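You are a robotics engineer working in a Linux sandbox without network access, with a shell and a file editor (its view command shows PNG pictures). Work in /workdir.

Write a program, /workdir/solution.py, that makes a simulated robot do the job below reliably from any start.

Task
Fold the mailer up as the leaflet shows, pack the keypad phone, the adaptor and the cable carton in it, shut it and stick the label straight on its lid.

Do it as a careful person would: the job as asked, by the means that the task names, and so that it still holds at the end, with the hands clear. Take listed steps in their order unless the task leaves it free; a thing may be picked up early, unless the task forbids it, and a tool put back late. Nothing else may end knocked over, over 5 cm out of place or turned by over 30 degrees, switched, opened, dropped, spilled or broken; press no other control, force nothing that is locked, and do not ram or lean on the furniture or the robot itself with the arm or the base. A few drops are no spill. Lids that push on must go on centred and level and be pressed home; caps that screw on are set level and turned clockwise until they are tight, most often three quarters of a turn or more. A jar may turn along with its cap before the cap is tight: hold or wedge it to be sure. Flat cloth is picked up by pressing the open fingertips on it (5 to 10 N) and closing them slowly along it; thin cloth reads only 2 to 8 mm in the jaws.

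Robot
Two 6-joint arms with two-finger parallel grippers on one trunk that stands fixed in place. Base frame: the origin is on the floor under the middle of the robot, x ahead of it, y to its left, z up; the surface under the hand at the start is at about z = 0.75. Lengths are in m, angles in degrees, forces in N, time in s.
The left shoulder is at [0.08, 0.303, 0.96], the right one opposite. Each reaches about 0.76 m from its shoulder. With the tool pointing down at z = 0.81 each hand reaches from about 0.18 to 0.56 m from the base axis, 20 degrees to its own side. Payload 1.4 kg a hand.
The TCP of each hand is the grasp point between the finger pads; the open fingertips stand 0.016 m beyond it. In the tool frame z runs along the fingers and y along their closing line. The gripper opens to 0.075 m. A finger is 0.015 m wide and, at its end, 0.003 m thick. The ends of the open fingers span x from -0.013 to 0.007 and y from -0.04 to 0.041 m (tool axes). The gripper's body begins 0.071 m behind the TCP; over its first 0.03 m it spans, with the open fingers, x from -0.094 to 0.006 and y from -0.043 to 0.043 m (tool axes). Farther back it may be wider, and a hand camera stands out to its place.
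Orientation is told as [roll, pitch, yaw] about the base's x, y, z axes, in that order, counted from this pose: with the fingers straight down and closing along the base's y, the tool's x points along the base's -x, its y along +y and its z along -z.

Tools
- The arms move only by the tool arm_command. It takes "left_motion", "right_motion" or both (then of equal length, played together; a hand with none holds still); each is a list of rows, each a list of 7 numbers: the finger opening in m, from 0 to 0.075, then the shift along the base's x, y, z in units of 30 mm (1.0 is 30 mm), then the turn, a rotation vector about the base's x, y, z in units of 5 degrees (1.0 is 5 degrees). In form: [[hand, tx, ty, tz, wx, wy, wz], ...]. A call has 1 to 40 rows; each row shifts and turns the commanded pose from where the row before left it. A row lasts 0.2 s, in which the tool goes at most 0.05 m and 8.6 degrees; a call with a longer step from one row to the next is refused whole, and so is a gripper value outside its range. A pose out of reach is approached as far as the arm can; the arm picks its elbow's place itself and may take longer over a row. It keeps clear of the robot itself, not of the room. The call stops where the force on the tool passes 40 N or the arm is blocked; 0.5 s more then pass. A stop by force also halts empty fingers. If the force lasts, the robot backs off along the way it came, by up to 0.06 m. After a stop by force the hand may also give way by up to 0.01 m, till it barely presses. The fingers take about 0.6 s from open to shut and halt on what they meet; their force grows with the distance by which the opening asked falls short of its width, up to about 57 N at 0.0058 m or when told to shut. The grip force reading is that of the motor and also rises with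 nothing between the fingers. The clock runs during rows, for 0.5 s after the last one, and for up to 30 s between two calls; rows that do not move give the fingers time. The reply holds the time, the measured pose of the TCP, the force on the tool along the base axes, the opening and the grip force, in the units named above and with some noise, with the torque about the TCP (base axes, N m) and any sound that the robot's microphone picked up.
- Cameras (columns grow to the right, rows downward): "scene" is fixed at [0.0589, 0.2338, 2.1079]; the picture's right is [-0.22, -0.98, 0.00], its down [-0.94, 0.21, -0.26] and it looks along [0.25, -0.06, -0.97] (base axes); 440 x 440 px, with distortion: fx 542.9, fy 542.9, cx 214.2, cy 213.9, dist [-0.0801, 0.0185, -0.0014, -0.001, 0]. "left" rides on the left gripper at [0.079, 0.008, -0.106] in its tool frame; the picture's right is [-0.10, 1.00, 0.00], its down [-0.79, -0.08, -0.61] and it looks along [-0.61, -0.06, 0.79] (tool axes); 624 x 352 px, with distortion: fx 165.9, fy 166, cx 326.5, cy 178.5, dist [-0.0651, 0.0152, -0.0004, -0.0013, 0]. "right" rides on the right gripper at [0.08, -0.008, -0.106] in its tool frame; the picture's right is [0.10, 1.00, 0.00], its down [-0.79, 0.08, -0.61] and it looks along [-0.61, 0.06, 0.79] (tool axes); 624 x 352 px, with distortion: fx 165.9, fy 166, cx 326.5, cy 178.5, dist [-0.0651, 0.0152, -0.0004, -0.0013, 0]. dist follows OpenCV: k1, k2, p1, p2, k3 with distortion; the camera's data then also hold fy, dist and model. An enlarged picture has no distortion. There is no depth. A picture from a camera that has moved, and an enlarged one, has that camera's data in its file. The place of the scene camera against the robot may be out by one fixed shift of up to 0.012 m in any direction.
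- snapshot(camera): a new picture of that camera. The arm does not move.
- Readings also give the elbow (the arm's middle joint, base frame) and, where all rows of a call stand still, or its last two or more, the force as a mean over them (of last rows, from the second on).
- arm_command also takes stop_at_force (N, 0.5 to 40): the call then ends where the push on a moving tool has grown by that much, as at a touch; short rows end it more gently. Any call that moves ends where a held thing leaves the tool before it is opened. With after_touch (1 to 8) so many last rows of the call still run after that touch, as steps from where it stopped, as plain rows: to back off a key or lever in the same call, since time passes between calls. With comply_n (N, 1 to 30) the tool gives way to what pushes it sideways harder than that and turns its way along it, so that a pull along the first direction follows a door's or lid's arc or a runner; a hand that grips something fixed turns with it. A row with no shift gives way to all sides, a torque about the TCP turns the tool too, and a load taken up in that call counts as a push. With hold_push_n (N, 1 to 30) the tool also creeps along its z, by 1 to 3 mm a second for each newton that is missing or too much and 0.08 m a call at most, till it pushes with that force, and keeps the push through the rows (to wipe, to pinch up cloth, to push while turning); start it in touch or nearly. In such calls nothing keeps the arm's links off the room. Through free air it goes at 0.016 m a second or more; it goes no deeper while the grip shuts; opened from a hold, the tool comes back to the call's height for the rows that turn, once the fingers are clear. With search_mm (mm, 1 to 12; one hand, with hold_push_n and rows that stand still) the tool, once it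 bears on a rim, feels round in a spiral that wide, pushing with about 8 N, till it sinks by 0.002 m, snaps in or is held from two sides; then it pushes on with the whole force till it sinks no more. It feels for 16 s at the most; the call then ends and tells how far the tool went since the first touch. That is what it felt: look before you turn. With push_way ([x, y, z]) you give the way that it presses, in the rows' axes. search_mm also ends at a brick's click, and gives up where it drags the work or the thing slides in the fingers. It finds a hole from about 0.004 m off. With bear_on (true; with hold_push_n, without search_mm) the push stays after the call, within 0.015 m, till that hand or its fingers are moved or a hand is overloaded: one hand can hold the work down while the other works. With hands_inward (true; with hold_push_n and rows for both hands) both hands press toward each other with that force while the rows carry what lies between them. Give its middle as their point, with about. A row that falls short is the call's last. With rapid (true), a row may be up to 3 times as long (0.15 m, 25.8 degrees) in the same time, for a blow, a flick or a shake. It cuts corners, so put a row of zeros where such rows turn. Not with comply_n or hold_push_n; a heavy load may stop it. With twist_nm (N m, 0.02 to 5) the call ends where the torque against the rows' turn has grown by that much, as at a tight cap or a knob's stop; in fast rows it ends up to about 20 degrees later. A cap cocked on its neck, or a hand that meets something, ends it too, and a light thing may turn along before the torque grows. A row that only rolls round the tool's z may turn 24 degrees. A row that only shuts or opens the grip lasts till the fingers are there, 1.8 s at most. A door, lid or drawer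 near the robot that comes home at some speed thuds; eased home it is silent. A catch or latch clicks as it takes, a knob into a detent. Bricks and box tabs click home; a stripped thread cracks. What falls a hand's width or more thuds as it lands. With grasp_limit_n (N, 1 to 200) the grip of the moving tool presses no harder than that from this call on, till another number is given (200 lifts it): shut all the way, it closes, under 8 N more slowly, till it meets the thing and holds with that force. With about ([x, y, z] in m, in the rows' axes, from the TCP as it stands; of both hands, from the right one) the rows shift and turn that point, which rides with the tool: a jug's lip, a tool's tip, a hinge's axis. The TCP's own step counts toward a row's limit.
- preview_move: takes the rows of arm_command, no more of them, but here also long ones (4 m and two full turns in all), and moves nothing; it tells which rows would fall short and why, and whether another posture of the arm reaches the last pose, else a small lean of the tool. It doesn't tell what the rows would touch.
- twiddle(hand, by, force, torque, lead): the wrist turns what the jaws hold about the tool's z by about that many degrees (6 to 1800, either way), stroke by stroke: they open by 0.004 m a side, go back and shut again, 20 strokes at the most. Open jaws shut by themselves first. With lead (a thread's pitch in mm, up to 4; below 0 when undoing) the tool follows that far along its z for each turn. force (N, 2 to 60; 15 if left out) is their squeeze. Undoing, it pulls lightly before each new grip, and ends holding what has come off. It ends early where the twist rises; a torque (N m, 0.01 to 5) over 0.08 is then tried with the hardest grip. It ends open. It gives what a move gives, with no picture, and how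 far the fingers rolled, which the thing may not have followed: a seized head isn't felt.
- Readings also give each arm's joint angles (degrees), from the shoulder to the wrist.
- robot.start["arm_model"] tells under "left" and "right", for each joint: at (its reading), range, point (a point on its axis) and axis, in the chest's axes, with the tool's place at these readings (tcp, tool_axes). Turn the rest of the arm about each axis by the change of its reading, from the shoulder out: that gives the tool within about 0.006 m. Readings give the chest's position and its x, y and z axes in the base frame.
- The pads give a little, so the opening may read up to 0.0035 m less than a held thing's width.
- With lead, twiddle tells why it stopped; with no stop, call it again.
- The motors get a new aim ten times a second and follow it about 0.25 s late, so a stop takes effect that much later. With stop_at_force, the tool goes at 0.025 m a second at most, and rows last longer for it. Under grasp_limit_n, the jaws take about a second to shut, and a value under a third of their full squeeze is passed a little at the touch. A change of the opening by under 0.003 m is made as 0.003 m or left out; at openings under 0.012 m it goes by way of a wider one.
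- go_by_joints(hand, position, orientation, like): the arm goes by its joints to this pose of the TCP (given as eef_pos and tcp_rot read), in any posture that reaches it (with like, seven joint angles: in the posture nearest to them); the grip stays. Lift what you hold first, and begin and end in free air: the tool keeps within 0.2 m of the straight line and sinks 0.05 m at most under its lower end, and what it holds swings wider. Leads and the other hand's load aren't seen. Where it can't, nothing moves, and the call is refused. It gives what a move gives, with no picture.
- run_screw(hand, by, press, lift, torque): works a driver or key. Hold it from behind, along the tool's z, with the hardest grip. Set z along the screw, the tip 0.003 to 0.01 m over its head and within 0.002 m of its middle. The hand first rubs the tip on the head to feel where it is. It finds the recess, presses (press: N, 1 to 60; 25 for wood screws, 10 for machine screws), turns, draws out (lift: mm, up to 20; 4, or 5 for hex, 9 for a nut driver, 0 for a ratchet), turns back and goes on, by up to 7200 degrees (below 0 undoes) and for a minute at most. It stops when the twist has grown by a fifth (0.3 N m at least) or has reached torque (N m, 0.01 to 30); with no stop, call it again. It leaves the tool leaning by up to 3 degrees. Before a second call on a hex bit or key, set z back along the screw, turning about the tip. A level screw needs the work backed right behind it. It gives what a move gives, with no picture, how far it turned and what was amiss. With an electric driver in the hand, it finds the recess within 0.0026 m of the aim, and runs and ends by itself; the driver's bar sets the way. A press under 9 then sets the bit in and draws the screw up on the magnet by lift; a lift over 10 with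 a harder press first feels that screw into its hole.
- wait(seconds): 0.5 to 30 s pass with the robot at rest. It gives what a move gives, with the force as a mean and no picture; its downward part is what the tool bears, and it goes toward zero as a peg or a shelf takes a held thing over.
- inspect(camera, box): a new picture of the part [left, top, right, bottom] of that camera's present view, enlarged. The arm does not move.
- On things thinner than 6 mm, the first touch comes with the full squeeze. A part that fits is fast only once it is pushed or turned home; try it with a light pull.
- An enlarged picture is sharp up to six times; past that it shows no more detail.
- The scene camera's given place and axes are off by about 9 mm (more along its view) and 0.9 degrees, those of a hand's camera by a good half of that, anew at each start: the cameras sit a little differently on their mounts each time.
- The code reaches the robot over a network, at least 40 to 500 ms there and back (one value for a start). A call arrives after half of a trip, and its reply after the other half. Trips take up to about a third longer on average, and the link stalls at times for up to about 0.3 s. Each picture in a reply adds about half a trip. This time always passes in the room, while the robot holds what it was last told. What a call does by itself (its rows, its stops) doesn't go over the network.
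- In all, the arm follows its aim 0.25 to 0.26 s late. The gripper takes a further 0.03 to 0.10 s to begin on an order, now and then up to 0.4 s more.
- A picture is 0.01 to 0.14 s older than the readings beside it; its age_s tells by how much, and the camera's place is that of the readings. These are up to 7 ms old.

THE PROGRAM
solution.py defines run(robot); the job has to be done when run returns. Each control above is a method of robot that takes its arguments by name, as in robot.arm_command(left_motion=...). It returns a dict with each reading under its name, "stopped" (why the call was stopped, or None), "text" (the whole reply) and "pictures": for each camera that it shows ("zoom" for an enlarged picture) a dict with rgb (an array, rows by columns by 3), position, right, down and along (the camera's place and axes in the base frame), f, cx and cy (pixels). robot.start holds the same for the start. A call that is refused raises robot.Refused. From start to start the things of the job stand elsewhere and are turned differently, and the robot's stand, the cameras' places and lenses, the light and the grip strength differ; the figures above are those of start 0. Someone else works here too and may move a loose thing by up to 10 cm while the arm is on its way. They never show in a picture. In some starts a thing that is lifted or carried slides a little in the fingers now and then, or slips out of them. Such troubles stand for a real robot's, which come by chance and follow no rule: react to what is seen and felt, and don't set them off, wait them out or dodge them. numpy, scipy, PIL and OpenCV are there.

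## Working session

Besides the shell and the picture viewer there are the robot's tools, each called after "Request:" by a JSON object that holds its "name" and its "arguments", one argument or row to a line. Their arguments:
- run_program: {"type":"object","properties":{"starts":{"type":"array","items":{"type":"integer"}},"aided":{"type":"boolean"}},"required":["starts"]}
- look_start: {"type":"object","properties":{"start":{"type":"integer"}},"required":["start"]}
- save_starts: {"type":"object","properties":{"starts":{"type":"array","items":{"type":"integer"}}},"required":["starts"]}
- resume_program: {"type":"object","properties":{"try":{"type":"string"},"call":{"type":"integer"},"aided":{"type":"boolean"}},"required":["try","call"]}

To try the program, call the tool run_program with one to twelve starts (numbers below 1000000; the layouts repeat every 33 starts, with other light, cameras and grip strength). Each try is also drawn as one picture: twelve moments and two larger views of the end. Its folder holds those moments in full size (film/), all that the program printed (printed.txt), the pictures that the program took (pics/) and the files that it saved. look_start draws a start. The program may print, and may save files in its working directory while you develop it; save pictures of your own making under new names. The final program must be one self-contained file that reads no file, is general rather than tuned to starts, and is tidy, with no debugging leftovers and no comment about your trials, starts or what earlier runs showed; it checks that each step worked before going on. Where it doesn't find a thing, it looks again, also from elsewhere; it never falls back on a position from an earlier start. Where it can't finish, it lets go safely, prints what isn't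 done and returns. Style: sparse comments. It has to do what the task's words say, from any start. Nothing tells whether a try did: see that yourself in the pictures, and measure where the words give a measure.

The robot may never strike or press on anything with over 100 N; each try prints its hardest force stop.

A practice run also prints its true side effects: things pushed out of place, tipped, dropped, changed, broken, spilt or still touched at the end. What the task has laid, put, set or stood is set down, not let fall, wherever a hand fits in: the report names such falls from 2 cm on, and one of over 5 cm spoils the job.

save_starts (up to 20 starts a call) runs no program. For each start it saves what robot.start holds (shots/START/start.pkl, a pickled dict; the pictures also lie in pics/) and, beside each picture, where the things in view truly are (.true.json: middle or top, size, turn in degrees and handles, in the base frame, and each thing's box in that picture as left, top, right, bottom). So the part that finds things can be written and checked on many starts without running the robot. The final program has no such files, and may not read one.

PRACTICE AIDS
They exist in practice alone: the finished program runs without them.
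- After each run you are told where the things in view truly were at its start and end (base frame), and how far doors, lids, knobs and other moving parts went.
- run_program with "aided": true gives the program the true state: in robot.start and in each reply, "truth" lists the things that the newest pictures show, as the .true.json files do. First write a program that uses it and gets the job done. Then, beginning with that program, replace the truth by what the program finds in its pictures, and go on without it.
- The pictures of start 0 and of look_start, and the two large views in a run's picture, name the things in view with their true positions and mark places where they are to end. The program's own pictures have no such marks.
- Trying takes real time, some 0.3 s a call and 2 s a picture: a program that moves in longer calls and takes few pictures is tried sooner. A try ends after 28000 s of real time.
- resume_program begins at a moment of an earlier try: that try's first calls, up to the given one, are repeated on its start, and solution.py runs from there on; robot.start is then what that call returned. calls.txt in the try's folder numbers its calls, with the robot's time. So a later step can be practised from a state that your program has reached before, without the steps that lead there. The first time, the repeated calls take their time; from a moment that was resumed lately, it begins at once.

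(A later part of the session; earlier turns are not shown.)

```bash
cd /workdir; awk '/#### fold_left_ears call/,/#### fold_right_ears call/' runs/094_start8/log.txt | grep -v "~park\|   track\|seen m\|follow+5" | sed 's/ m\[[^]]*\] [-0-9]*//; s/(0.*err.*t[0-9]* {/{/' | cut -c1-125 | head -150
```

```text
#### fold_left_ears call 218 t=382 real 1057
218 #### bw=58 fw=82 lbe=85 lfe=99 rbe=-4
== ckpt fold_left_ears call 218
219 stand_bac+3 L[144 161 128] F[-6 -3 1] w0 bw=58 fw=82 lbe=85 lfe=99 rbe=-4
220 stand_bac+4 L[52 75 121] F[4 2 -2] w0 t1 bw=93 fw=83 lbe=85 lfe=99 llwg=4 l=4 rbe=-4
221 stand_bac+5 L[100 167 113] F[-4 -2 2] w0 bw=78 fw=82 lbe=85 lfe=99 llwg=2 rbe=-4
   .measure 0.35 {'back': 79.0, 'lid': 0.0} [77.9, 3.8, 82.0]
223 stand_fro+1 R[-57 -42 35] F[-3 -3 16] w2 g59 bw=78 fw=86 lbe=85 lfe=99 llwg=2 rbe=-4
224 straddle_+1 L[-18 92 99] F[2 -2 0] w36 bw=78 fw=86 lbe=85 lfe=99 llwg=2
230 clamp_ear+7 L[10 93 21] F[-1 0 2] w3 g9 bw=78 fw=86 lbe=91 lfe=90 llwg=2
   .measure 0.31 {'back': 79.0, 'lid': 0.0} [77.8, 1.3, 86.3]
232 clamp_ear+13 L[8 92 18] F[-1 1 5] w3 g10 bw=80 fw=86 lbe=90 lfe=89 llwg=2
   .measure 0.31 {'back': 81.2, 'lid': 0.0} [80.3, 1.3, 86.3]
234 clamp_ear+13 L[7 92 18] F[0 1 7] w3 g10 bw=81 fw=86 lbe=90 lfe=90 llwg=2
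   .measure 0.30 {'back': 81.8, 'lid': 0.0} [80.7, 1.3, 86.4]
236 clamp_ear+13 L[7 90 17] F[0 0 7] w3 g11 bw=81 fw=86 lbe=92 lfe=91
   .measure 0.31 {'back': 82.4, 'lid': 0.0} [81.3, 1.3, 86.5]
238 clamp_ear+13 L[7 90 16] F[-1 0 7] w3 g10 bw=82 fw=87 lbe=92 lfe=92
   .measure 0.31 {'back': 83.6, 'lid': 0.0} [82.4, 1.3, 86.6]
240 clamp_ear+13 L[7 89 15] F[-1 2 9] w3 g10 bw=83 fw=87 lbe=92 lfe=92
   .measure 0.32 {'back': 84.2, 'lid': 0.0} [83.3, 1.3, 86.6]
242 clamp_ear+13 L[4 91 8] F[0 0 4] w3 g5 bw=90 fw=87 lbe=90 lfe=90
   .measure 0.34 {'back': 91.1, 'lid': 0.0} [90.4, 1.3, 86.7]
244 clamp_ear+15 L[4 91 8] F[0 1 7] w2 g60 bw=90 fw=87 lbe=90 lfe=90
245 clamp_ear+18 L[2 93 7] F[0 0 17] w2 g59 bw=90 fw=87 lbe=90 lfe=90
246 release+2 L[5 92 9] F[-2 0 0] w2 g59 bw=90 fw=87 lbe=90 lfe=90
247 release+3 L[5 91 10] F[0 0 -1] w26 bw=78 fw=87 lbe=85 lfe=90
248 let_go+3 L[-47 93 99] F[1 -1 -2] w26 bw=78 fw=87 lbe=85 lfe=90 rbe=-4
   .measure 0.37 {'back': 78.5, 'lid': 0.0} [77.8, 1.0, 86.5]
251 stand_fro+1 R[-57 -41 35] F[-1 -1 15] w2 g59 bw=78 fw=86 lfe=90 rbe=-4
252 straddle_+1 L[-18 92 98] F[-2 1 0] w36 bw=78 fw=87 lbe=85 lfe=90
259 clamp_ear+7 L[13 93 21] F[-2 2 2] w2 g30 bw=78 fw=87 lbe=90 lfe=90
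   .measure 0.31 {'back': 78.5, 'lid': 0.0} [77.5, 1.0, 86.7]
261 clamp_ear+13 L[11 92 20] F[0 -1 7] w2 g31 bw=78 fw=87 lbe=90 lfe=90
   .measure 0.32 {'back': 78.5, 'lid': 0.0} [77.8, 1.0, 86.7]
263 clamp_ear+13 L[10 91 19] F[-2 2 10] w2 g30 bw=79 fw=87 lbe=90 lfe=90
   .measure 0.30 {'back': 79.9, 'lid': 0.0} [79.0, 1.0, 86.7]
265 clamp_ear+13 L[10 91 18] F[-1 1 10] w2 g30 bw=80 fw=87 lbe=91 lfe=91
   .measure 0.30 {'back': 80.5, 'lid': 0.0} [80.1, 1.0, 86.7]
267 clamp_ear+13 L[10 91 17] F[-3 1 13] w2 g31 bw=81 fw=87 lbe=91 lfe=91
   .measure 0.30 {'back': 81.9, 'lid': 0.0} [81.1, 1.0, 86.7]
269 clamp_ear+15 L[10 91 17] F[-2 1 10] w2 g30 bw=81 fw=87 lbe=91 lfe=91
270 clamp_ear+15 L[10 91 17] F[-2 1 11] w2 g59 bw=82 fw=87 lbe=91 lfe=91
271 clamp_ear+15 L[10 91 17] F[-2 1 11] w2 g59 bw=82 fw=87 lbe=91 lfe=91
272 clamp_ear+18 L[9 94 15] F[-4 2 20] w2 g59 bw=82 fw=87 lbe=91 lfe=91
273 release+2 L[11 92 18] F[-2 1 1] w2 g59 bw=82 fw=87 lbe=91 lfe=91
274 release+3 L[5 91 15] F[0 0 0] w26 bw=78 fw=87 lbe=85 lfe=91
275 let_go+3 L[-49 93 98] F[1 1 -2] w26 bw=78 fw=87 lbe=85 lfe=91 rbe=-4
   .measure 0.37 {'back': 78.3, 'lid': 0.0} [77.8, 0.9, 86.7]
278 stand_fro+1 R[-57 -41 35] F[-2 -1 15] w2 g59 bw=78 fw=87 lfe=91 rbe=-4
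279 straddle_+1 L[-20 94 99] F[-2 2 1] w36 bw=78 fw=87 lbe=85 lfe=91
286 clamp_ear+7 L[11 93 21] F[-1 1 0] w2 g30 bw=78 fw=87 lbe=90 lfe=90
   .measure 0.32 {'back': 78.3, 'lid': 0.0} [77.6, 0.9, 86.8]
288 clamp_ear+13 L[9 91 20] F[-1 0 9] w2 g30 bw=78 fw=87 lbe=90 lfe=90
   .measure 0.31 {'back': 78.3, 'lid': 0.0} [78.0, 0.9, 86.7]
290 clamp_ear+13 L[9 91 18] F[-1 1 9] w2 g30 bw=79 fw=87 lbe=91 lfe=90
   .measure 0.33 {'back': 79.7, 'lid': 0.0} [79.0, 0.9, 86.8]
292 clamp_ear+13 L[9 91 18] F[-2 1 8] w2 g30 bw=80 fw=87 lbe=91 lfe=91
   .measure 0.30 {'back': 80.3, 'lid': 0.0} [80.0, 0.9, 86.8]
294 clamp_ear+13 L[8 90 17] F[-3 1 12] w2 g30 bw=81 fw=87 lbe=91 lfe=91
   .measure 0.31 {'back': 81.5, 'lid': 0.0} [80.7, 0.9, 86.8]
296 clamp_ear+15 L[9 90 17] F[-2 1 10] w2 g30 bw=81 fw=87 lbe=91 lfe=91
297 clamp_ear+15 L[8 90 17] F[-2 1 10] w2 g59 bw=81 fw=87 lbe=92 lfe=92
298 clamp_ear+15 L[8 90 17] F[-2 2 11] w2 g59 bw=81 fw=87 lbe=91 lfe=92
299 clamp_ear+18 L[8 93 15] F[-3 1 23] w2 g59 bw=81 fw=87 lbe=91 lfe=91
300 release+2 L[10 92 17] F[-4 2 1] w2 g59 bw=81 fw=87 lbe=91 lfe=91
301 release+3 L[8 90 15] F[-1 1 1] w26 bw=78 fw=87 lbe=85 lfe=91
302 let_go+3 L[-47 93 99] F[1 -1 0] w26 bw=78 fw=87 lbe=85 lfe=91 rbe=-4
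   .measure 0.35 {'back': 78.1, 'lid': 0.0} [77.8, 0.9, 86.9]
305 stand_fro+1 R[-57 -40 35] F[-2 -1 15] w2 g59 bw=78 fw=87 lfe=91 rbe=-4
306 straddle_+1 L[-22 94 98] F[-1 1 0] w36 bw=78 fw=87 lbe=85 lfe=91
311 clamp_ear+7 L[13 93 22] F[-1 1 0] w3 g8 bw=78 fw=87 lbe=91 lfe=91
   .measure 0.30 {'back': 78.7, 'lid': 0.0} [77.7, 0.9, 86.9]
313 clamp_ear+13 L[9 93 18] F[-1 0 4] w3 g9 bw=81 fw=87 lbe=89 lfe=89
   .measure 0.32 {'back': 81.7, 'lid': 0.0} [81.0, 0.9, 86.9]
315 clamp_ear+13 L[9 92 16] F[1 0 4] w3 g10 bw=83 fw=87 lbe=90 lfe=89
   .measure 0.32 {'back': 83.9, 'lid': 0.0} [83.2, 0.9, 86.9]
317 clamp_ear+13 L[9 92 16] F[1 1 6] w3 g9 bw=84 fw=87 lbe=90 lfe=89
   .measure 0.32 {'back': 84.5, 'lid': 0.0} [83.8, 0.9, 86.9]
319 clamp_ear+13 L[8 92 16] F[0 1 7] w3 g9 bw=84 fw=87 lbe=90 lfe=90
   .measure 0.33 {'back': 84.5, 'lid': 0.0} [84.0, 0.9, 86.9]
321 clamp_ear+13 L[9 92 15] F[1 0 7] w3 g9 bw=84 fw=87 lbe=90 lfe=90
   .measure 0.32 {'back': 85.1, 'lid': 0.0} [84.2, 0.9, 87.0]
323 clamp_ear+15 L[9 91 15] F[1 2 8] w2 g59 bw=84 fw=87 lbe=90 lfe=90
324 clamp_ear+18 L[8 94 14] F[-1 1 18] w2 g59 bw=84 fw=87 lbe=90 lfe=90
325 release+2 R[-55 -37 37] F[0 -1 -2] w2 g59 bw=84 fw=87 lbe=90 lfe=90
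326 release+3 R[-53 -38 38] F[2 1 -1] w26 bw=84 fw=87 lbe=90 lfe=90
327 let_go+3 R[-60 -88 136] F[-1 1 -1] w26 bw=84 fw=87 lbe=90 lfe=90
   .measure 0.31 {'back': 85.1, 'lid': 0.0} [84.4, 0.8, 87.1]
   .front_stands True 87.1 {'left': 0.0, 'right': 0.0}
   .see_folds
330 fold_ear+10 R[60 -191 122] F[-1 0 -1] w0 bw=84 fw=87 lbe=90 lfe=90 rbe=-4
331 fold_ear+11 R[83 -154 33] F[-1 -5 1] w0 lbe=90 lfe=90 rbe=-9
339 fold_ear+14 R[-2 -131 42] F[1 1 -1] w0 lbe=89 lfe=89 rbe=83
340 fold_ear+15 R[-12 -151 123] F[-1 1 -1] w0 bw=84 fw=87 lbe=89 lfe=89
341 fold_ear+10 R[-101 -190 126] F[1 -1 0] w0 bw=85 fw=87 lbe=89 lfe=89
342 fold_ear+11 R[-77 -136 34] F[-2 -1 1] w0 bw=85 fw=87 lbe=89 lfe=89
350 fold_ear+14 R[ 2 -132 39] F[-2 1 1] w0 lbe=90 lfe=90 rbe=83 rfe=90
351 fold_ear+15 R[-7 -154 119] F[-1 0 -2] w0 bw=85 fw=87 lbe=90 lfe=90 rfe=90
   .measure 0.31 {'back': 85.1, 'lid': 0.0} [84.6, 0.8, 87.3]
   .front_stands True 87.3 {'left': 0.0, 'right': 0.0}
   .see_folds right back ear 70/83 right front ear 75/90
354 fold_ear+10 R[62 -192 122] F[-1 0 -1] w0 bw=85 fw=87 lbe=90 lfe=90
355 fold_ear+11 R[81 -135 36] F[-1 -1 1] w0 lbe=90 lfe=90 rbe=83
363 fold_ear+14 R[-2 -135 41] F[2 2 -1] w0 lbe=90 lfe=90 rbe=89 rfe=90
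364 fold_ear+15 R[-13 -153 123] F[0 0 -2] w0 bw=85 fw=87 lbe=90 lfe=90 rfe=90
   .measure 0.32 {'back': 85.1, 'lid': 0.0} [84.7, 0.8, 87.4]
   .front_stands True 87.4 {'left': 0.0, 'right': 0.0}
#### fold_right_ears call 366 t=649 real 2136
```

```bash
cd /workdir; cat src/h_label.py; for s in 3 5 7 8 10 22 26; do echo "== $s"; awk '/#### shut call/,0' runs/094_start$s/log.txt | grep "see_label\|press_label\|STOP\|measure" | sed 's/; the commanded.*//' | cut -c1-130; done
```

```text
LID = 0.0665


class Labeller(Packer):
    def on_label(self, frame, z, w=0.0, back=0.0, left=0.0, tip=0.0, pitch=58):
        """The right fingers on the near right corner of a label that lies at this height."""
        p = (0.014 - LABEL[0] / 2 - back, 0.007 - LABEL[1] / 2 + left, z)
        return frame.pose(p, rx(-tip) @ lean("right", pitch, 38, -90), w)

    def find_label(self):
        for view, centre, radius in self.views([(vec(0.5, -0.27, BENCH), 0.28), (vec(0.5, 0, BENCH), 0.5)], ("right",)):
            score, rough = search_label(view, centre, radius)
            label, _, share = fit_label(view, rough, FEEDER_HEIGHT, vec(0.01, 0.01, 1e-4, 1e-4, 1e-4, 0.1), (8, 4, 3))
            if score > 0.75 and share > 0.5:
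                self.label = label
                return
        raise Trouble("the label is not to be seen")

    def pinch_label(self):
        """Takes the label by its corner, where it stands out from the feeder; gives the height at which it did."""
        move, follow, label = self.rig.move, self.rig.follow, self.label
        move(0.04, 7.5, right=self.on_label(label, FEEDER_HEIGHT + 0.07, 0.03, 0.05, -0.01))
        move(0.02, right=self.on_label(label, FEEDER_HEIGHT + 0.045, 0.03, 0.035, -0.01))
        label, z, share = fit_label(self.eyes.look("right", (236, 60, 436, 220)), label, FEEDER_HEIGHT,
                                    vec(0.015, 0.015, 0.015, 0.03, 0.03, 0.08), (40, 24, 12, 6, 3))
        if share < 0.7:
            return None
        self.label = label
        follow("right", [self.on_label(label, z + 0.008, 0.03, 0.03, -0.01)], 0.02, 0)
        follow("right", [self.on_label(label, z + 0.002, 0.028)], 0.01, 1)
        move(0.005, rest=3, right=self.on_label(label, z + 0.002))
        self.rig.relax("right")
        return z

    def peel_label(self, z):
        way = ((0.01, 0, 0, 0), (0.022, -0.003, 0.003, 5), (0.036, -0.006, 0.008, 10), (0.05, -0.008, 0.014, 14),
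               (0.065, -0.01, 0.02, 14), (0.08, -0.01, 0.026, 10), (0.1, 0, 0.03, 0))
        for up, back, left, tip in way:
            moved = self.rig.move(0.008, right=self.on_label(self.label, z + up, 0, back, left, tip))
            if not moved or np.linalg.norm(self.arm["right"].lag) > 0.025:
                return False
        return True

    def take_label(self):
        for _ in range(5):
            self.find_label()
            z = self.pinch_label()
            if z is not None and self.peel_label(z):
                return
            here = self.arm["right"].actual
            self.rig.move(0.01, rest=1, right=[here.opened(self.arm["right"].aim.w), here.opened(0.03)])
            self.let_go("right", self.label.R @ (-0.06, -0.02, 0.02))
            self.park("right")
        raise Trouble("the label could not be taken off the feeder")

    def see_label(self, near):
        """The label's frame on the lid, if it is seen there."""
        view = self.eyes.overview(near.o + LID * UP, 0.14)
        frame, _, share = fit_label(view, near, LID, vec(0.015, 0.015, 1e-4, 1e-4, 1e-4, 0.15), (24, 14, 8, 4, 3))
        top = Map(view, frame.o, 0.06, 0.002, LID)
        return frame if share > 0.4 and top.mean(top.plain - top.dark, frame, oblong(*LABEL)) > 0.4 else None

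    def lay_label(self, goal):
        """Lays the label on the lid and puts it straight; gives the frames in which it is held and seen."""
        move, held = self.rig.move, turned(goal, -2, -0.007)
        move(0.03, right=[self.on_label(held, 0.16), self.on_label(held, LID + 0.052, 0, -0.008, 0, -8)])
        way = ((0.04, -0.01, -8), (0.03, -0.009, -7), (0.02, -0.005, -4), (0.01, -0.0015, 0))
        move(0.006, right=[self.on_label(held, LID + z, 0, back, 0, tip) for z, back, tip in way])
        for attempt in range(4):
            self.rig.follow("right", [self.on_label(held, LID + 0.004)], 0.006, 0)
            seen = self.see_label(goal)
            if seen is None or seen.near(goal, 0.004, 1.2) or attempt == 3:
                return held, seen
            lifted = self.on_label(held, LID + 0.011)
            held = Frame(*goal.out(seen.into(held.o))[:2], held.yaw + goal.yaw - seen.yaw)
            move(0.006, 3, right=[lifted, self.on_label(held, LID + 0.011)])

    def on_patch(self, place, u, v, over=0.0, force=0.0):
        """The left fingertip on the label."""
        return place.pose((u, v, LID + over), lean("left", 8, 22, 90), 0, (0.006, 0, TIP), -force * UP)

    def dab(self, place, spots):
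        for u, v in spots:
            above, on = self.on_patch(place, u, v, 0.009), self.on_patch(place, u, v, force=5)
            self.rig.move(0.02, left=[above, self.on_patch(place, u, v, 0.001), on.eased(0.5), on, on, above])
            self.arm["left"].lean_in(1.5, (1, 1, 0))

    def press_label(self, held, place):
        """Tacks the label down with the left hand, takes the right one away, and presses all of it on."""
        move = self.rig.move
        move(0.04, 7.5, left=self.on_patch(place, 0.013, 0.036, 0.08))
        self.rig.follow("left", [self.on_patch(place, 0.013, 0.036, 0.008)], 0.02, 0)
        self.dab(place, [(0.013, 0.036), (0, 0.018), (0.013, 0)])
        for _ in range(3):
            if move(0.004, left=[self.on_patch(place, 0, 0, 0.007), self.on_patch(place, 0, 0, force=8)]):
                break
        move(0.006, rest=1, right=self.on_label(held, LID + 0.014, 0.016, -0.006))
        move(0.006, right=[self.on_label(held, LID + 0.014, 0.016, back, left) for back, left in ((0.004, -0.006), (0.012, -0.014), (0.025, -0.03))])
        move(0.03, right=self.on_label(held, LID + 0.06, 0.016, 0.04, -0.06))
        self.park("right")
        move(0.01, left=self.on_patch(place, 0, 0, 0.007))
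        self.dab(place, [(0.0128 * u * (-1) ** v, 0.018 * v) for v in range(2, -3, -1) for u in range(-2, 3)])
        self.let_go("left")
        self.park("left")
== 3
   .see_label (array([-9., -2.,  0.]), '-1.7') [-10  -2  73] -2 t10
   .see_label (array([-1., -1.,  0.]), '0.5') [-2 -1 74] 1 t10
   .press_label [-3 -3 64] 3 t3
   .measure 0.42 (0.390 0.061 8) err [4 5 1] -0 t0 {'back': 91.0, 'lid': 90.2} [91.1, 91.5, 89.3]
   .see_label (array([-3., -2.,  0.]), '1.8') [-3 -3 64] 3 t3
== 5
   .see_label (array([-1., -9.,  0.]), '-4.0') [-1 -9 72] -2 t5
   .see_label (array([-2.,  0.,  0.]), '0.6') [-3  0 72] 2 t7
   .see_label (array([ 0., -4.,  0.]), '0.2') [-1 -4 72] 2 t5
   .press_label [-2 -5 64] 2 t3
   .measure 0.34 (0.388 0.090 8) err [11  1  1] 0 t0 {'back': 91.0, 'lid': 90.8} [91.0, 91.5, 89.4]
   .see_label (array([-1., -6.,  0.]), '1.7') [-2 -5 64] 2 t3
== 7
   .see_label (array([-0., -6.,  0.]), '-0.7') [-2 -6 71] -1 t4
   .press_label [-2 -6 64] 0 t3
   .measure 0.42 (0.378 0.122 7) err [11  5  1] 0 t0 {'back': 91.0, 'lid': 92.0} [91.0, 91.5, 89.3]
   .see_label (array([-2., -6.,  0.]), '-0.4') [-2 -6 64] 0 t3
== 8
   .see_label (array([-6., -2.,  0.]), '-2.4') [-6 -2 73] -1 t8
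   .see_label (array([-0., -1.,  0.]), '0.7') [-1 -1 73] 2 t8
   .press_label [ 0 -3 64] 1 t3
   .measure 0.48 (0.391 0.054 7) err [-1 -1  1] 1 t0 {'back': 91.0, 'lid': 90.2} [91.0, 91.5, 89.4]
   .see_label (array([-0., -3.,  0.]), '1.2') [ 0 -3 64] 1 t3
== 10
   .see_label (array([-5., -6.,  0.]), '-3.4') [-5 -7 72] -2 t7
   .see_label (array([-1., -1.,  0.]), '0.2') [-2 -1 73] 2 t8
   .press_label [-1 -3 64] 2 t3
   .measure 0.32 (0.389 0.062 4) err [ 2 -1  1] -0 t0 {'back': 91.0, 'lid': 90.0} [91.0, 91.5, 89.4]
   .see_label (array([-2., -4.,  0.]), '1.4') [-1 -3 64] 2 t3
== 22
   .see_label (array([-6., -5.,  0.]), '-1.3') [-7 -3 72] -1 t5
   .see_label (array([ 1., -2.,  0.]), '0.1') [ 0 -2 72] 0 t6
   .press_label [ 0 -2 64] 0 t3
   .measure 0.40 (0.382 0.067 10) err [ 9 -6  1] -1 t0 {'back': 91.0, 'lid': 89.4} [91.1, 91.5, 89.3]
   .see_label (array([-1., -2.,  0.]), '-0.1') [ 0 -2 64] 0 t3
== 26
   .see_label (array([-3., -5.,  0.]), '-2.1') [-2 -5 72] -1 t7
   .see_label (array([-2., -2.,  0.]), '0.6') [-2 -2 72] 1 t6
   .press_label [-3 -3 64] 2 t3
   .measure 0.40 (0.393 0.061 5) err [3 1 1] -0 t0 {'back': 91.0, 'lid': 91.4} [91.0, 91.5, 89.3]
   .see_label (array([-3., -3.,  0.]), '1.2') [-3 -3 64] 2 t3
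```

```bash
cd /workdir; for s in 2 3 4 5 6 7 8 10 13 17 22 26; do grep -A3 "STOP" runs/094_start$s/log.txt | grep -A3 "STOP.*\(40 N\|force\|blocked\)" | grep -v "^--\|recover\|move+" | sed "s/^/$s: /; s/; the commanded.*//" | cut -c1-130 | head -6; done; echo; grep -c ">> .*out of reach" runs/094_start*/log.txt; grep -h "rejoin" runs/094_start*/log.txt | sort | uniq -c; grep -h -A1 ">> .*out of reach" runs/094_start{2,3,4,5,7,8,10,22,26}/log.txt | grep -v ">>\|^--" | awk '{print $2}' | sort | uniq -c
```

```text
2:   [337] STOP stopped in row 4 (left hand): the force on the tool passed its limit at 40 N (the readings are from after the stop
2:   [337] >> heard: click, click
2: 338 roll_side+16 L[-2 91 8] F[0 0 0] w9 g10 m[6 -6 2] -0 fw=88 lbe=90 lfe=90 liw=98 low=90 lwt=83 rbe=89 rfe=89
3:   [269] STOP stopped in row 3 (right hand): the force on the tool passed its limit at 40 N (the readings are from after the sto
3: 271 roll_side+12 L[1 94 15] F[0 1 3] w8 g53 m[3 7 1] -0 lbe=90 lfe=90 liw=110 low=90 lwt=70 rbe=88 rfe=88
10:   [83] STOP stopped in row 5 (left hand): the force on the tool passed its limit at 40 N (the readings are from after the stop
10: 84 set_down+4 L[-262 212 4] F[-1 0 1] w41 g21 m[2 -3 1] 0 
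10: 85 set_down+7 L[-261 212 4] F[-1 -1 1] w51 m[2 -3 1] 0 
13:   [292] STOP stopped in row 3 (right hand): the force on the tool passed its limit at 40 N (the readings are from after the st
13: 293 roll_side+12 R[7 -96 71] F[-1 0 2] w4 m[6 -3 1] 0 lbe=90 lfe=90 liw=97 low=90 lwt=84 rbe=89 rfe=90 riw=8 row=84 rwt=87
13:    .roll_side False

runs/094_start10/log.txt:0
runs/094_start13/log.txt:1
runs/094_start17/log.txt:0
runs/094_start2/log.txt:0
runs/094_start22/log.txt:0
runs/094_start26/log.txt:1
runs/094_start3/log.txt:0
runs/094_start4/log.txt:3
runs/094_start5/log.txt:1
runs/094_start6/log.txt:20
runs/094_start7/log.txt:0
runs/094_start8/log.txt:0
      2 follow+5
      3 travel+21
```

```bash
cd /workdir; cat tools/smoke.py tools/smoke_stubs.py tools/t_percept.py | cut -c1-200; sed -n 1,146p src/c_map.py
```

```text
"""Runs solution.py (dev build) against a kinematic fake robot: catches Python errors only."""
import sys, os, pickle, copy, time, builtins
import numpy as np
from scipy.spatial.transform import Rotation as Rot
os.makedirs('/tmp/smoke', exist_ok=True); os.chdir('/tmp/smoke')
G = {'__name__': 'solution'}
exec(compile(open('/workdir/solution.py').read(), 'solution.py', 'exec'), G)
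RUN = '/workdir/runs/' + (sys.argv[1] if len(sys.argv) > 1 else '087_start131'); N = int(RUN.split('start')[1]) % 33
START = pickle.load(open('/workdir/shots/%d/start.pkl' % N, 'rb'))
import json, glob, cv2
def load(f): return json.load(open(f[:-4] + '.json')) | {'rgb': cv2.imread(f)[..., ::-1].copy()}
START['pictures']['scene'] = load(sorted(glob.glob(RUN + '/pics/*_scene.png'))[1])
class Fake:
    class Refused(Exception): pass
    def __init__(s):
        s.start = dict(START); s.t = 0.0
        s.truth = json.load(open(glob.glob('/workdir/shots/%d/pics/*scene.true.json' % N)[0]))
        s.truth = s.truth if isinstance(s.truth, list) else list(s.truth.values())[0]
        s.start['truth'] = s.truth
        s.arm = {h: G['Arm'](h, START) for h in G['HANDS']}
        s.pose = {h: copy.deepcopy(a.reading) for h, a in s.arm.items()}; s.first = dict(s.pose); s.rows = 0; s.calls = 0; s.pics = 0
    def reply(s, **k):
        r = dict(clock=s.t, stopped=None, text='clock: 0\nheard: click, click' if s.clicking else 'clock: 0', pictures={}, truth=s.truth)
        for h, a in s.arm.items():
            p = s.pose[h]; a.q, miss = a.inverse(p, a.q)
            r[h + '_eef_pos'] = p.p.tolist(); r[h + '_tcp_rot'] = Rot.from_matrix(p.R @ G['DOWN']).as_euler('xyz', degrees=True).tolist()
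            r[h + '_width'] = max(p.w, s.width); q = np.zeros(7); q[a.JOINTS] = np.degrees(a.q); r[h + '_joint angles'] = q.tolist()
            r[h + '_contact_force'] = [0, 0, 0]; r[h + '_grasp_force'] = 20.0; r[h + '_torque'] = [0, 0, 0]
        return r | k
    clicking = False; width = 0.003
    def arm_command(s, **k):
        s.calls += 1; n = set()
        s.clicking = k.get('grasp_limit_n') == 8
        for h in s.arm:
            rows = k.get(h + '_motion')
            if rows is None: continue
            json.dumps(rows, allow_nan=False); assert 1 <= len(rows) <= 40; n.add(len(rows))
            for w, *d in rows:
                d = np.array(d); assert 0 <= w <= .075 and np.linalg.norm(d[:3]) * .03 <= .05 and np.linalg.norm(d[3:]) * 5 <= 8.6
                p = s.pose[h]; s.pose[h] = G['Pose'](p.p + .03 * d[:3], G['expm'](np.radians(5 * d[3:])) @ p.R, w)
                s.arm[h].q, _ = s.arm[h].inverse(s.pose[h], s.arm[h].q)
        assert len(n) == 1; s.rows += max(n); s.t += .2 * max(n) + .8
        return s.reply()
    def preview_move(s, **k): return dict(text='ok', stopped=None)
    def wait(s, seconds): s.t += seconds; return s.reply()
    def pic(s, camera):
        p = dict(START['pictures'][camera])
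        if camera in s.arm:
            a, b = s.first[camera], s.pose[camera]; T = b.R @ a.R.T
            p['position'] = b.p + T @ (np.array(p['position']) - a.p)
            for k in ('right', 'down', 'along'): p[k] = T @ np.array(p[k])
        return p
    def snapshot(s, camera): s.pics += 1; s.t += .5; return s.reply(pictures={camera: s.pic(camera)})
    def inspect(s, camera, box):
        s.pics += 1; s.t += .5; p = s.pic(camera); l, t, r, b = box; H, W = p['rgb'].shape[:2]
        assert 0 <= l < r <= W and 0 <= t < b <= H, box
        k = max(H, W) / max(r - l, b - t)
        p['rgb'] = cv2.resize(p['rgb'][t:b, l:r], None, fx=k, fy=k); p['f'] *= k; p['fy'] = p.get('fy', p['f'] / k) * k
        p['cx'] = (p['cx'] - l + .5) * k - .5; p['cy'] = (p['cy'] - t + .5) * k - .5
        return s.reply(pictures={'zoom': p})
def force(owner, name, result, run=True):
    f = owner[name] if isinstance(owner, dict) else getattr(owner, name)
    def g(*a, **k):
        try: r = f(*a, **k) if run else None
        except G['Trouble']: r = None
        return result(r, *a, **k)
    owner.__setitem__(name, g) if isinstance(owner, dict) else setattr(owner, name, g)
exec(open('/workdir/tools/smoke_stubs.py').read())
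robot = Fake(); t0 = time.time()
G['run'](robot)
print('calls', robot.calls, 'rows', robot.rows, 'pics', robot.pics, 'sim t %.0f' % robot.t, 'real %.0f' % (time.time() - t0))
if os.path.exists('log.txt'): os.system('grep -E -A12 "#### (FAIL|extra)" log.txt; grep "^#### " log.txt')
Job, Packer, Thing, Mailer, Frame, Worker, Eyes, Relief, Labeller = (G[n] for n in 'Job Packer Thing Mailer Frame Worker Eyes Relief Labeller'.split())
if 'FAILED' in G: G['FAILED'].clear()
def measured(r, j, names, span, variants=({},)):
    folds = j.mailer.folds | variants[0]
    if 50 < folds['back'] < 84 and folds['left back ear']: folds['back'] += 3
    return .9, Mailer(j.frame, folds), r[2]
force(Job, 'measure', measured)
force(Relief, 'fold', lambda r, s, m, name, angles: m.folds[name])
force(Eyes, 'calibrate', lambda r, e, s, t, m: (m, np.zeros(3)), run=False)
_find = Job.find_blank
def find(j):
    if j.room is None: _find(j)
Job.find_blank = find
def dragged(r, j, frames):
    if r: j.mailer.frame = frames[-1]
    return r
force(Job, 'drag', dragged)
force(Thing, 'in_place', lambda r, *a: True)
force(Packer, 'holds', lambda r, *a: True)
force(Thing, 'search', lambda r, t, *a: (.9, t.frame) if t.frame else r)
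_n = [0]
def seen_label(r, j, near):
    _n[0] += 1
    return Frame(*near.o[:2], near.yaw + (3 if _n[0] == 1 else 0))
force(Labeller, 'see_label', seen_label)
_fit = G['fit_label']
G['fit_label'] = lambda view, frame, z, spread, reaches: _fit(view, frame, z, spread, reaches) if len(reaches) == 3 or z < .07 else (frame, z, 1.0)
Fake.width = .0055
force(Worker, 'raise_side', lambda r, *a: True)
exec(open('/workdir/tools/env.py').read())
import json,os
def truth(s):
    d=json.load(open(f'/workdir/shots/{s}/pics/000_scene.true.json')); d=d if isinstance(d,list) else next(v for v in d.values() if isinstance(v,list) and isinstance(v[0],dict))
    return {t['name']:t for t in d}
def scene(s):
    p=pickle.load(open(f'/workdir/shots/{s}/start.pkl','rb'))['pictures']['scene']; return View(p,View(p).tone())
ALL=sorted(map(int,os.listdir('/workdir/shots')))
def pic(f): return json.load(open(f[:-4]+'.json'))|{'rgb':cv2.imread(f)[...,::-1].copy()}
def parked_views(pat='0[789]*'):
    seen=set()
    for d in sorted(glob.glob('/workdir/runs/'+pat)):
        s=int(d.split('start')[1]); fs=sorted(glob.glob(d+'/pics/*_scene.png'))
        if s in seen or len(fs)<2 or int(d.split('/')[-1][:3])<79 or int(os.path.basename(fs[1])[:3])>40: continue
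        seen.add(s); yield s,View(pic(fs[1]),View(pic(fs[0])).tone()),truth(s%33)


def corners_of(u0, u1, v0, v1, z=0.0):
    return np.array([(u0, v0, z), (u1, v0, z), (u1, v1, z), (u0, v1, z)])


def oblong(length, width, grow=0.0):
    return -length / 2 - grow, length / 2 + grow, -width / 2 - grow, width / 2 + grow


class Map:
    """A picture laid out flat at some height over the bench, with its colours sorted."""

    def __init__(self, view, centre, radius, cell, z=0.0):
        steps = cell * np.arange(-int(radius / cell), int(radius / cell) + 1)
        self.x, self.y = np.meshgrid(centre[0] + steps, centre[1] + steps, indexing="ij")
        px = view.project(np.dstack([self.x, self.y, np.full_like(self.x, BENCH + z)]))
        hue = view.sample(view.hue, px)
        self.cell, self.seen = cell, view.shows(px)
        self.light = view.sample(view.log, px)[..., 1]
        self.warm = ramp(hue[..., 1] - hue[..., 0], 0.26, 0.44) * self.seen
        self.green = ramp(hue[..., 0], 0.05, 0.13) * ramp(hue.sum(2), -0.12, -0.02) * self.seen
        self.red = cv2.blur(hue[..., 0] + 0.48 * hue[..., 1], (3, 3)) < -0.035
        self.wood = (hue[..., 1] - hue[..., 0] > 0.56) & self.seen
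        self.cold = (1 - self.warm) * self.seen
        self.plain = self.cold * (1 - self.green)
        self.white = self.plain * ramp(self.light, -0.05, 0.15)
        self.dark = self.plain * ramp(self.light, 0.25, 0.05)

    def cells(self, P):
        return (np.asarray(P)[..., :2] - (self.x[0, 0], self.y[0, 0])) / self.cell

    def painted(self, *polygons):
        mask = np.zeros(self.x.shape, np.uint8)
        for corners in polygons:
            cv2.fillPoly(mask, [np.round(self.cells(corners)[:, ::-1] * 8).astype(np.int32)], 1, shift=3)
        return mask > 0

    def mean(self, layer, frame, box):
        return layer[self.painted(frame.out(corners_of(*box)))].mean()

    def match(self, parts, yaws):
        """The frame in which these (layer, box, box to leave out) fit best, and their mean fit."""
        n = int(max(np.hypot(*corners_of(*box)[:, :2].T).max() for _, box, _ in parts) / self.cell) + 1
        grid, best = self.cell * np.moveaxis(np.mgrid[-n:n + 1, -n:n + 1], 0, 2), (-1.0,)
        for yaw in yaws:
            u, v = np.moveaxis(grid @ rz(yaw)[:2, :2], 2, 0)

            def inside(u0, u1, v0, v1):
                return ramp(np.min([u - u0, u1 - u, v - v0, v1 - v], 0), -self.cell / 2, self.cell / 2)

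            score = 0
            for layer, box, hole in parts:
                kernel = inside(*box) - (inside(*hole) if hole else 0)
                score += cv2.filter2D(layer.astype(np.float32), -1, kernel / kernel.sum(), borderType=cv2.BORDER_CONSTANT)
            peak = np.unravel_index(score.argmax(), score.shape)
            best = max(best, (score[peak] / len(parts), self.x[peak], self.y[peak], yaw))
        return best[0], Frame(*best[1:])


class Thing:
    """One of the things to pack: its body's size, its colour, the least fit that tells it, and the length of its pins."""

    def __init__(self, name, size, colour, least, pins=0.0):
        self.name, self.colour, self.least, self.pins = name, colour, least, pins
        self.length, self.width, self.height = size
        self.frame, self.doubts = None, 0

    def box(self, grow=0.0):
        u0, u1, v0, v1 = oblong(self.length, self.width, grow)
        return u0, u1 + self.pins, v0, v1

    def fingers(self):
        return oblong(0.04, self.width + 0.044)

    def match(self, top, yaws, colour, others=()):
        body = oblong(self.length, self.width)
        taken = top.painted(*(other.frame.out(corners_of(*other.box(0.003))) for other in others if other.frame))
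        return top.match([(getattr(top, colour) * ~taken, body, None), (top.warm, oblong(self.length, self.width, 0.014), body)], yaws)

    def search(self, view, centre, radius, colour, others):
        """How well the thing fits in at best, and its frame there, which points to the end with the pins."""
        _, rough = self.match(Map(view, centre, radius, 0.004, self.height / 2), range(-90, 90, 10), colour, others)
        top, u, v = Map(view, rough.o, 0.09, 0.0015, self.height / 2), self.length / 2 + 0.008, self.width / 2 + 0.008
        score, frame = self.match(top, rough.yaw + np.arange(-12, 13, 2), colour, others)
        both = [Frame(*frame.o[:2], frame.yaw + turn) for turn in (0, 180)]
        ends = [top.mean(top.warm, f, (u, u + 0.01, -0.013, 0.013)) for f in both]
        free = min(max(ends) if self.pins else min(ends), *(top.mean(top.warm, f, (-u, u, v, v + 0.01)) for f in both))
        return score - 0.2 * (1 - free), both[np.argmin(ends)]

    def in_place(self, view):
        score, frame = self.match(Map(view, self.frame.o, 0.11, 0.003, self.height / 2), self.frame.yaw + np.arange(-24, 25, 6), "cold")
        return score > 0.72 and frame.near(self.frame, 0.022, 15)


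def things_to_pack():
    return [Thing("keypad phone", (0.108, 0.047, 0.017), "plain", 0.69), Thing("adaptor", (0.052, 0.038, 0.023), "white", 0.81, 0.02),
            Thing("cable carton", (0.064, 0.042, 0.018), "green", 0.75)]


LABEL = (0.064, 0.09)
FEEDER_HEIGHT = 0.075
FEEDER = (-0.032, 0.112, -0.061, 0.061)


def search_label(view, centre, radius):
    """The white label with its dark feeder behind it."""
    top, sheet = Map(view, centre, radius, 0.004, FEEDER_HEIGHT), oblong(*LABEL)
    paper = cv2.morphologyEx(top.plain - top.dark, cv2.MORPH_CLOSE, np.ones((3, 3), np.uint8))
    return top.match([(paper, sheet, None), (top.dark, (0.036, 0.1, -0.055, 0.055), None),
                      (1 - paper, oblong(*LABEL, 0.012), sheet)], range(-90, 91, 6))


def fit_label(view, frame, z, spread, reaches):
    """Fits the label's edges; gives its frame, its height, and the share of its edges that was found."""
    corners = corners_of(*oblong(*LABEL))
    s = np.linspace(0.06, 0.94, 16)[:, None]
    edge = np.concatenate([a + s * (b - a) for a, b in zip(corners, np.roll(corners, -1, 0))])
    way = np.repeat(np.roll(corners, -1, 0) - corners, len(s), 0) / 100
    whiteness = view.log[..., 2]

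    def shown(x, P=edge):
        return view.project(frame.out(P @ expm(x[3:]).T + x[:3] + (0, 0, z)))

    x = np.zeros(6)
    for reach in reaches:
        px = shown(x)
        normal = (shown(x, edge + way) - px)[:, ::-1] * (-1, 1)
        normal *= np.sign(((px - px.mean(0)) * normal).sum(1))[:, None] / np.linalg.norm(normal, axis=1)[:, None]
        steps = np.arange(-reach - 2, reach + 2.1, 0.5)
        line = np.exp(view.sample(whiteness, px[:, None] + normal[:, None] * steps[:, None]))
        paper = np.percentile(line[:, :len(steps) // 2], 85)
        drop = (np.minimum(line[:, :-8], paper) - line[:, 8:]) / paper
        strong = (drop > 0.6 * drop.max(1, keepdims=True)) & (drop > 0.15)
        last = drop.shape[1] - 1 - strong[:, ::-1].argmax(1)
        near = strong & (np.arange(drop.shape[1]) > last[:, None] - 10)
        found = near.any(1)
        offset = (near * drop) @ steps[4:-4] / np.maximum((near * drop).sum(1), 1e-6)
        seen = px + normal * offset[:, None]

        def misses(x):
            return np.r_[((shown(x) - seen) * normal).sum(1) * found, 2 * x / spread]

        x = least_squares(misses, x, x_scale=spread, loss="cauchy", f_scale=max(1.0, reach / 6)).x
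    share = (found & (abs(misses(x)[:-6]) < 1.5)).mean()
    return Frame(*frame.out(x[:3])[:2], frame.yaw + np.degrees(x[5])), z + x[2], share
```

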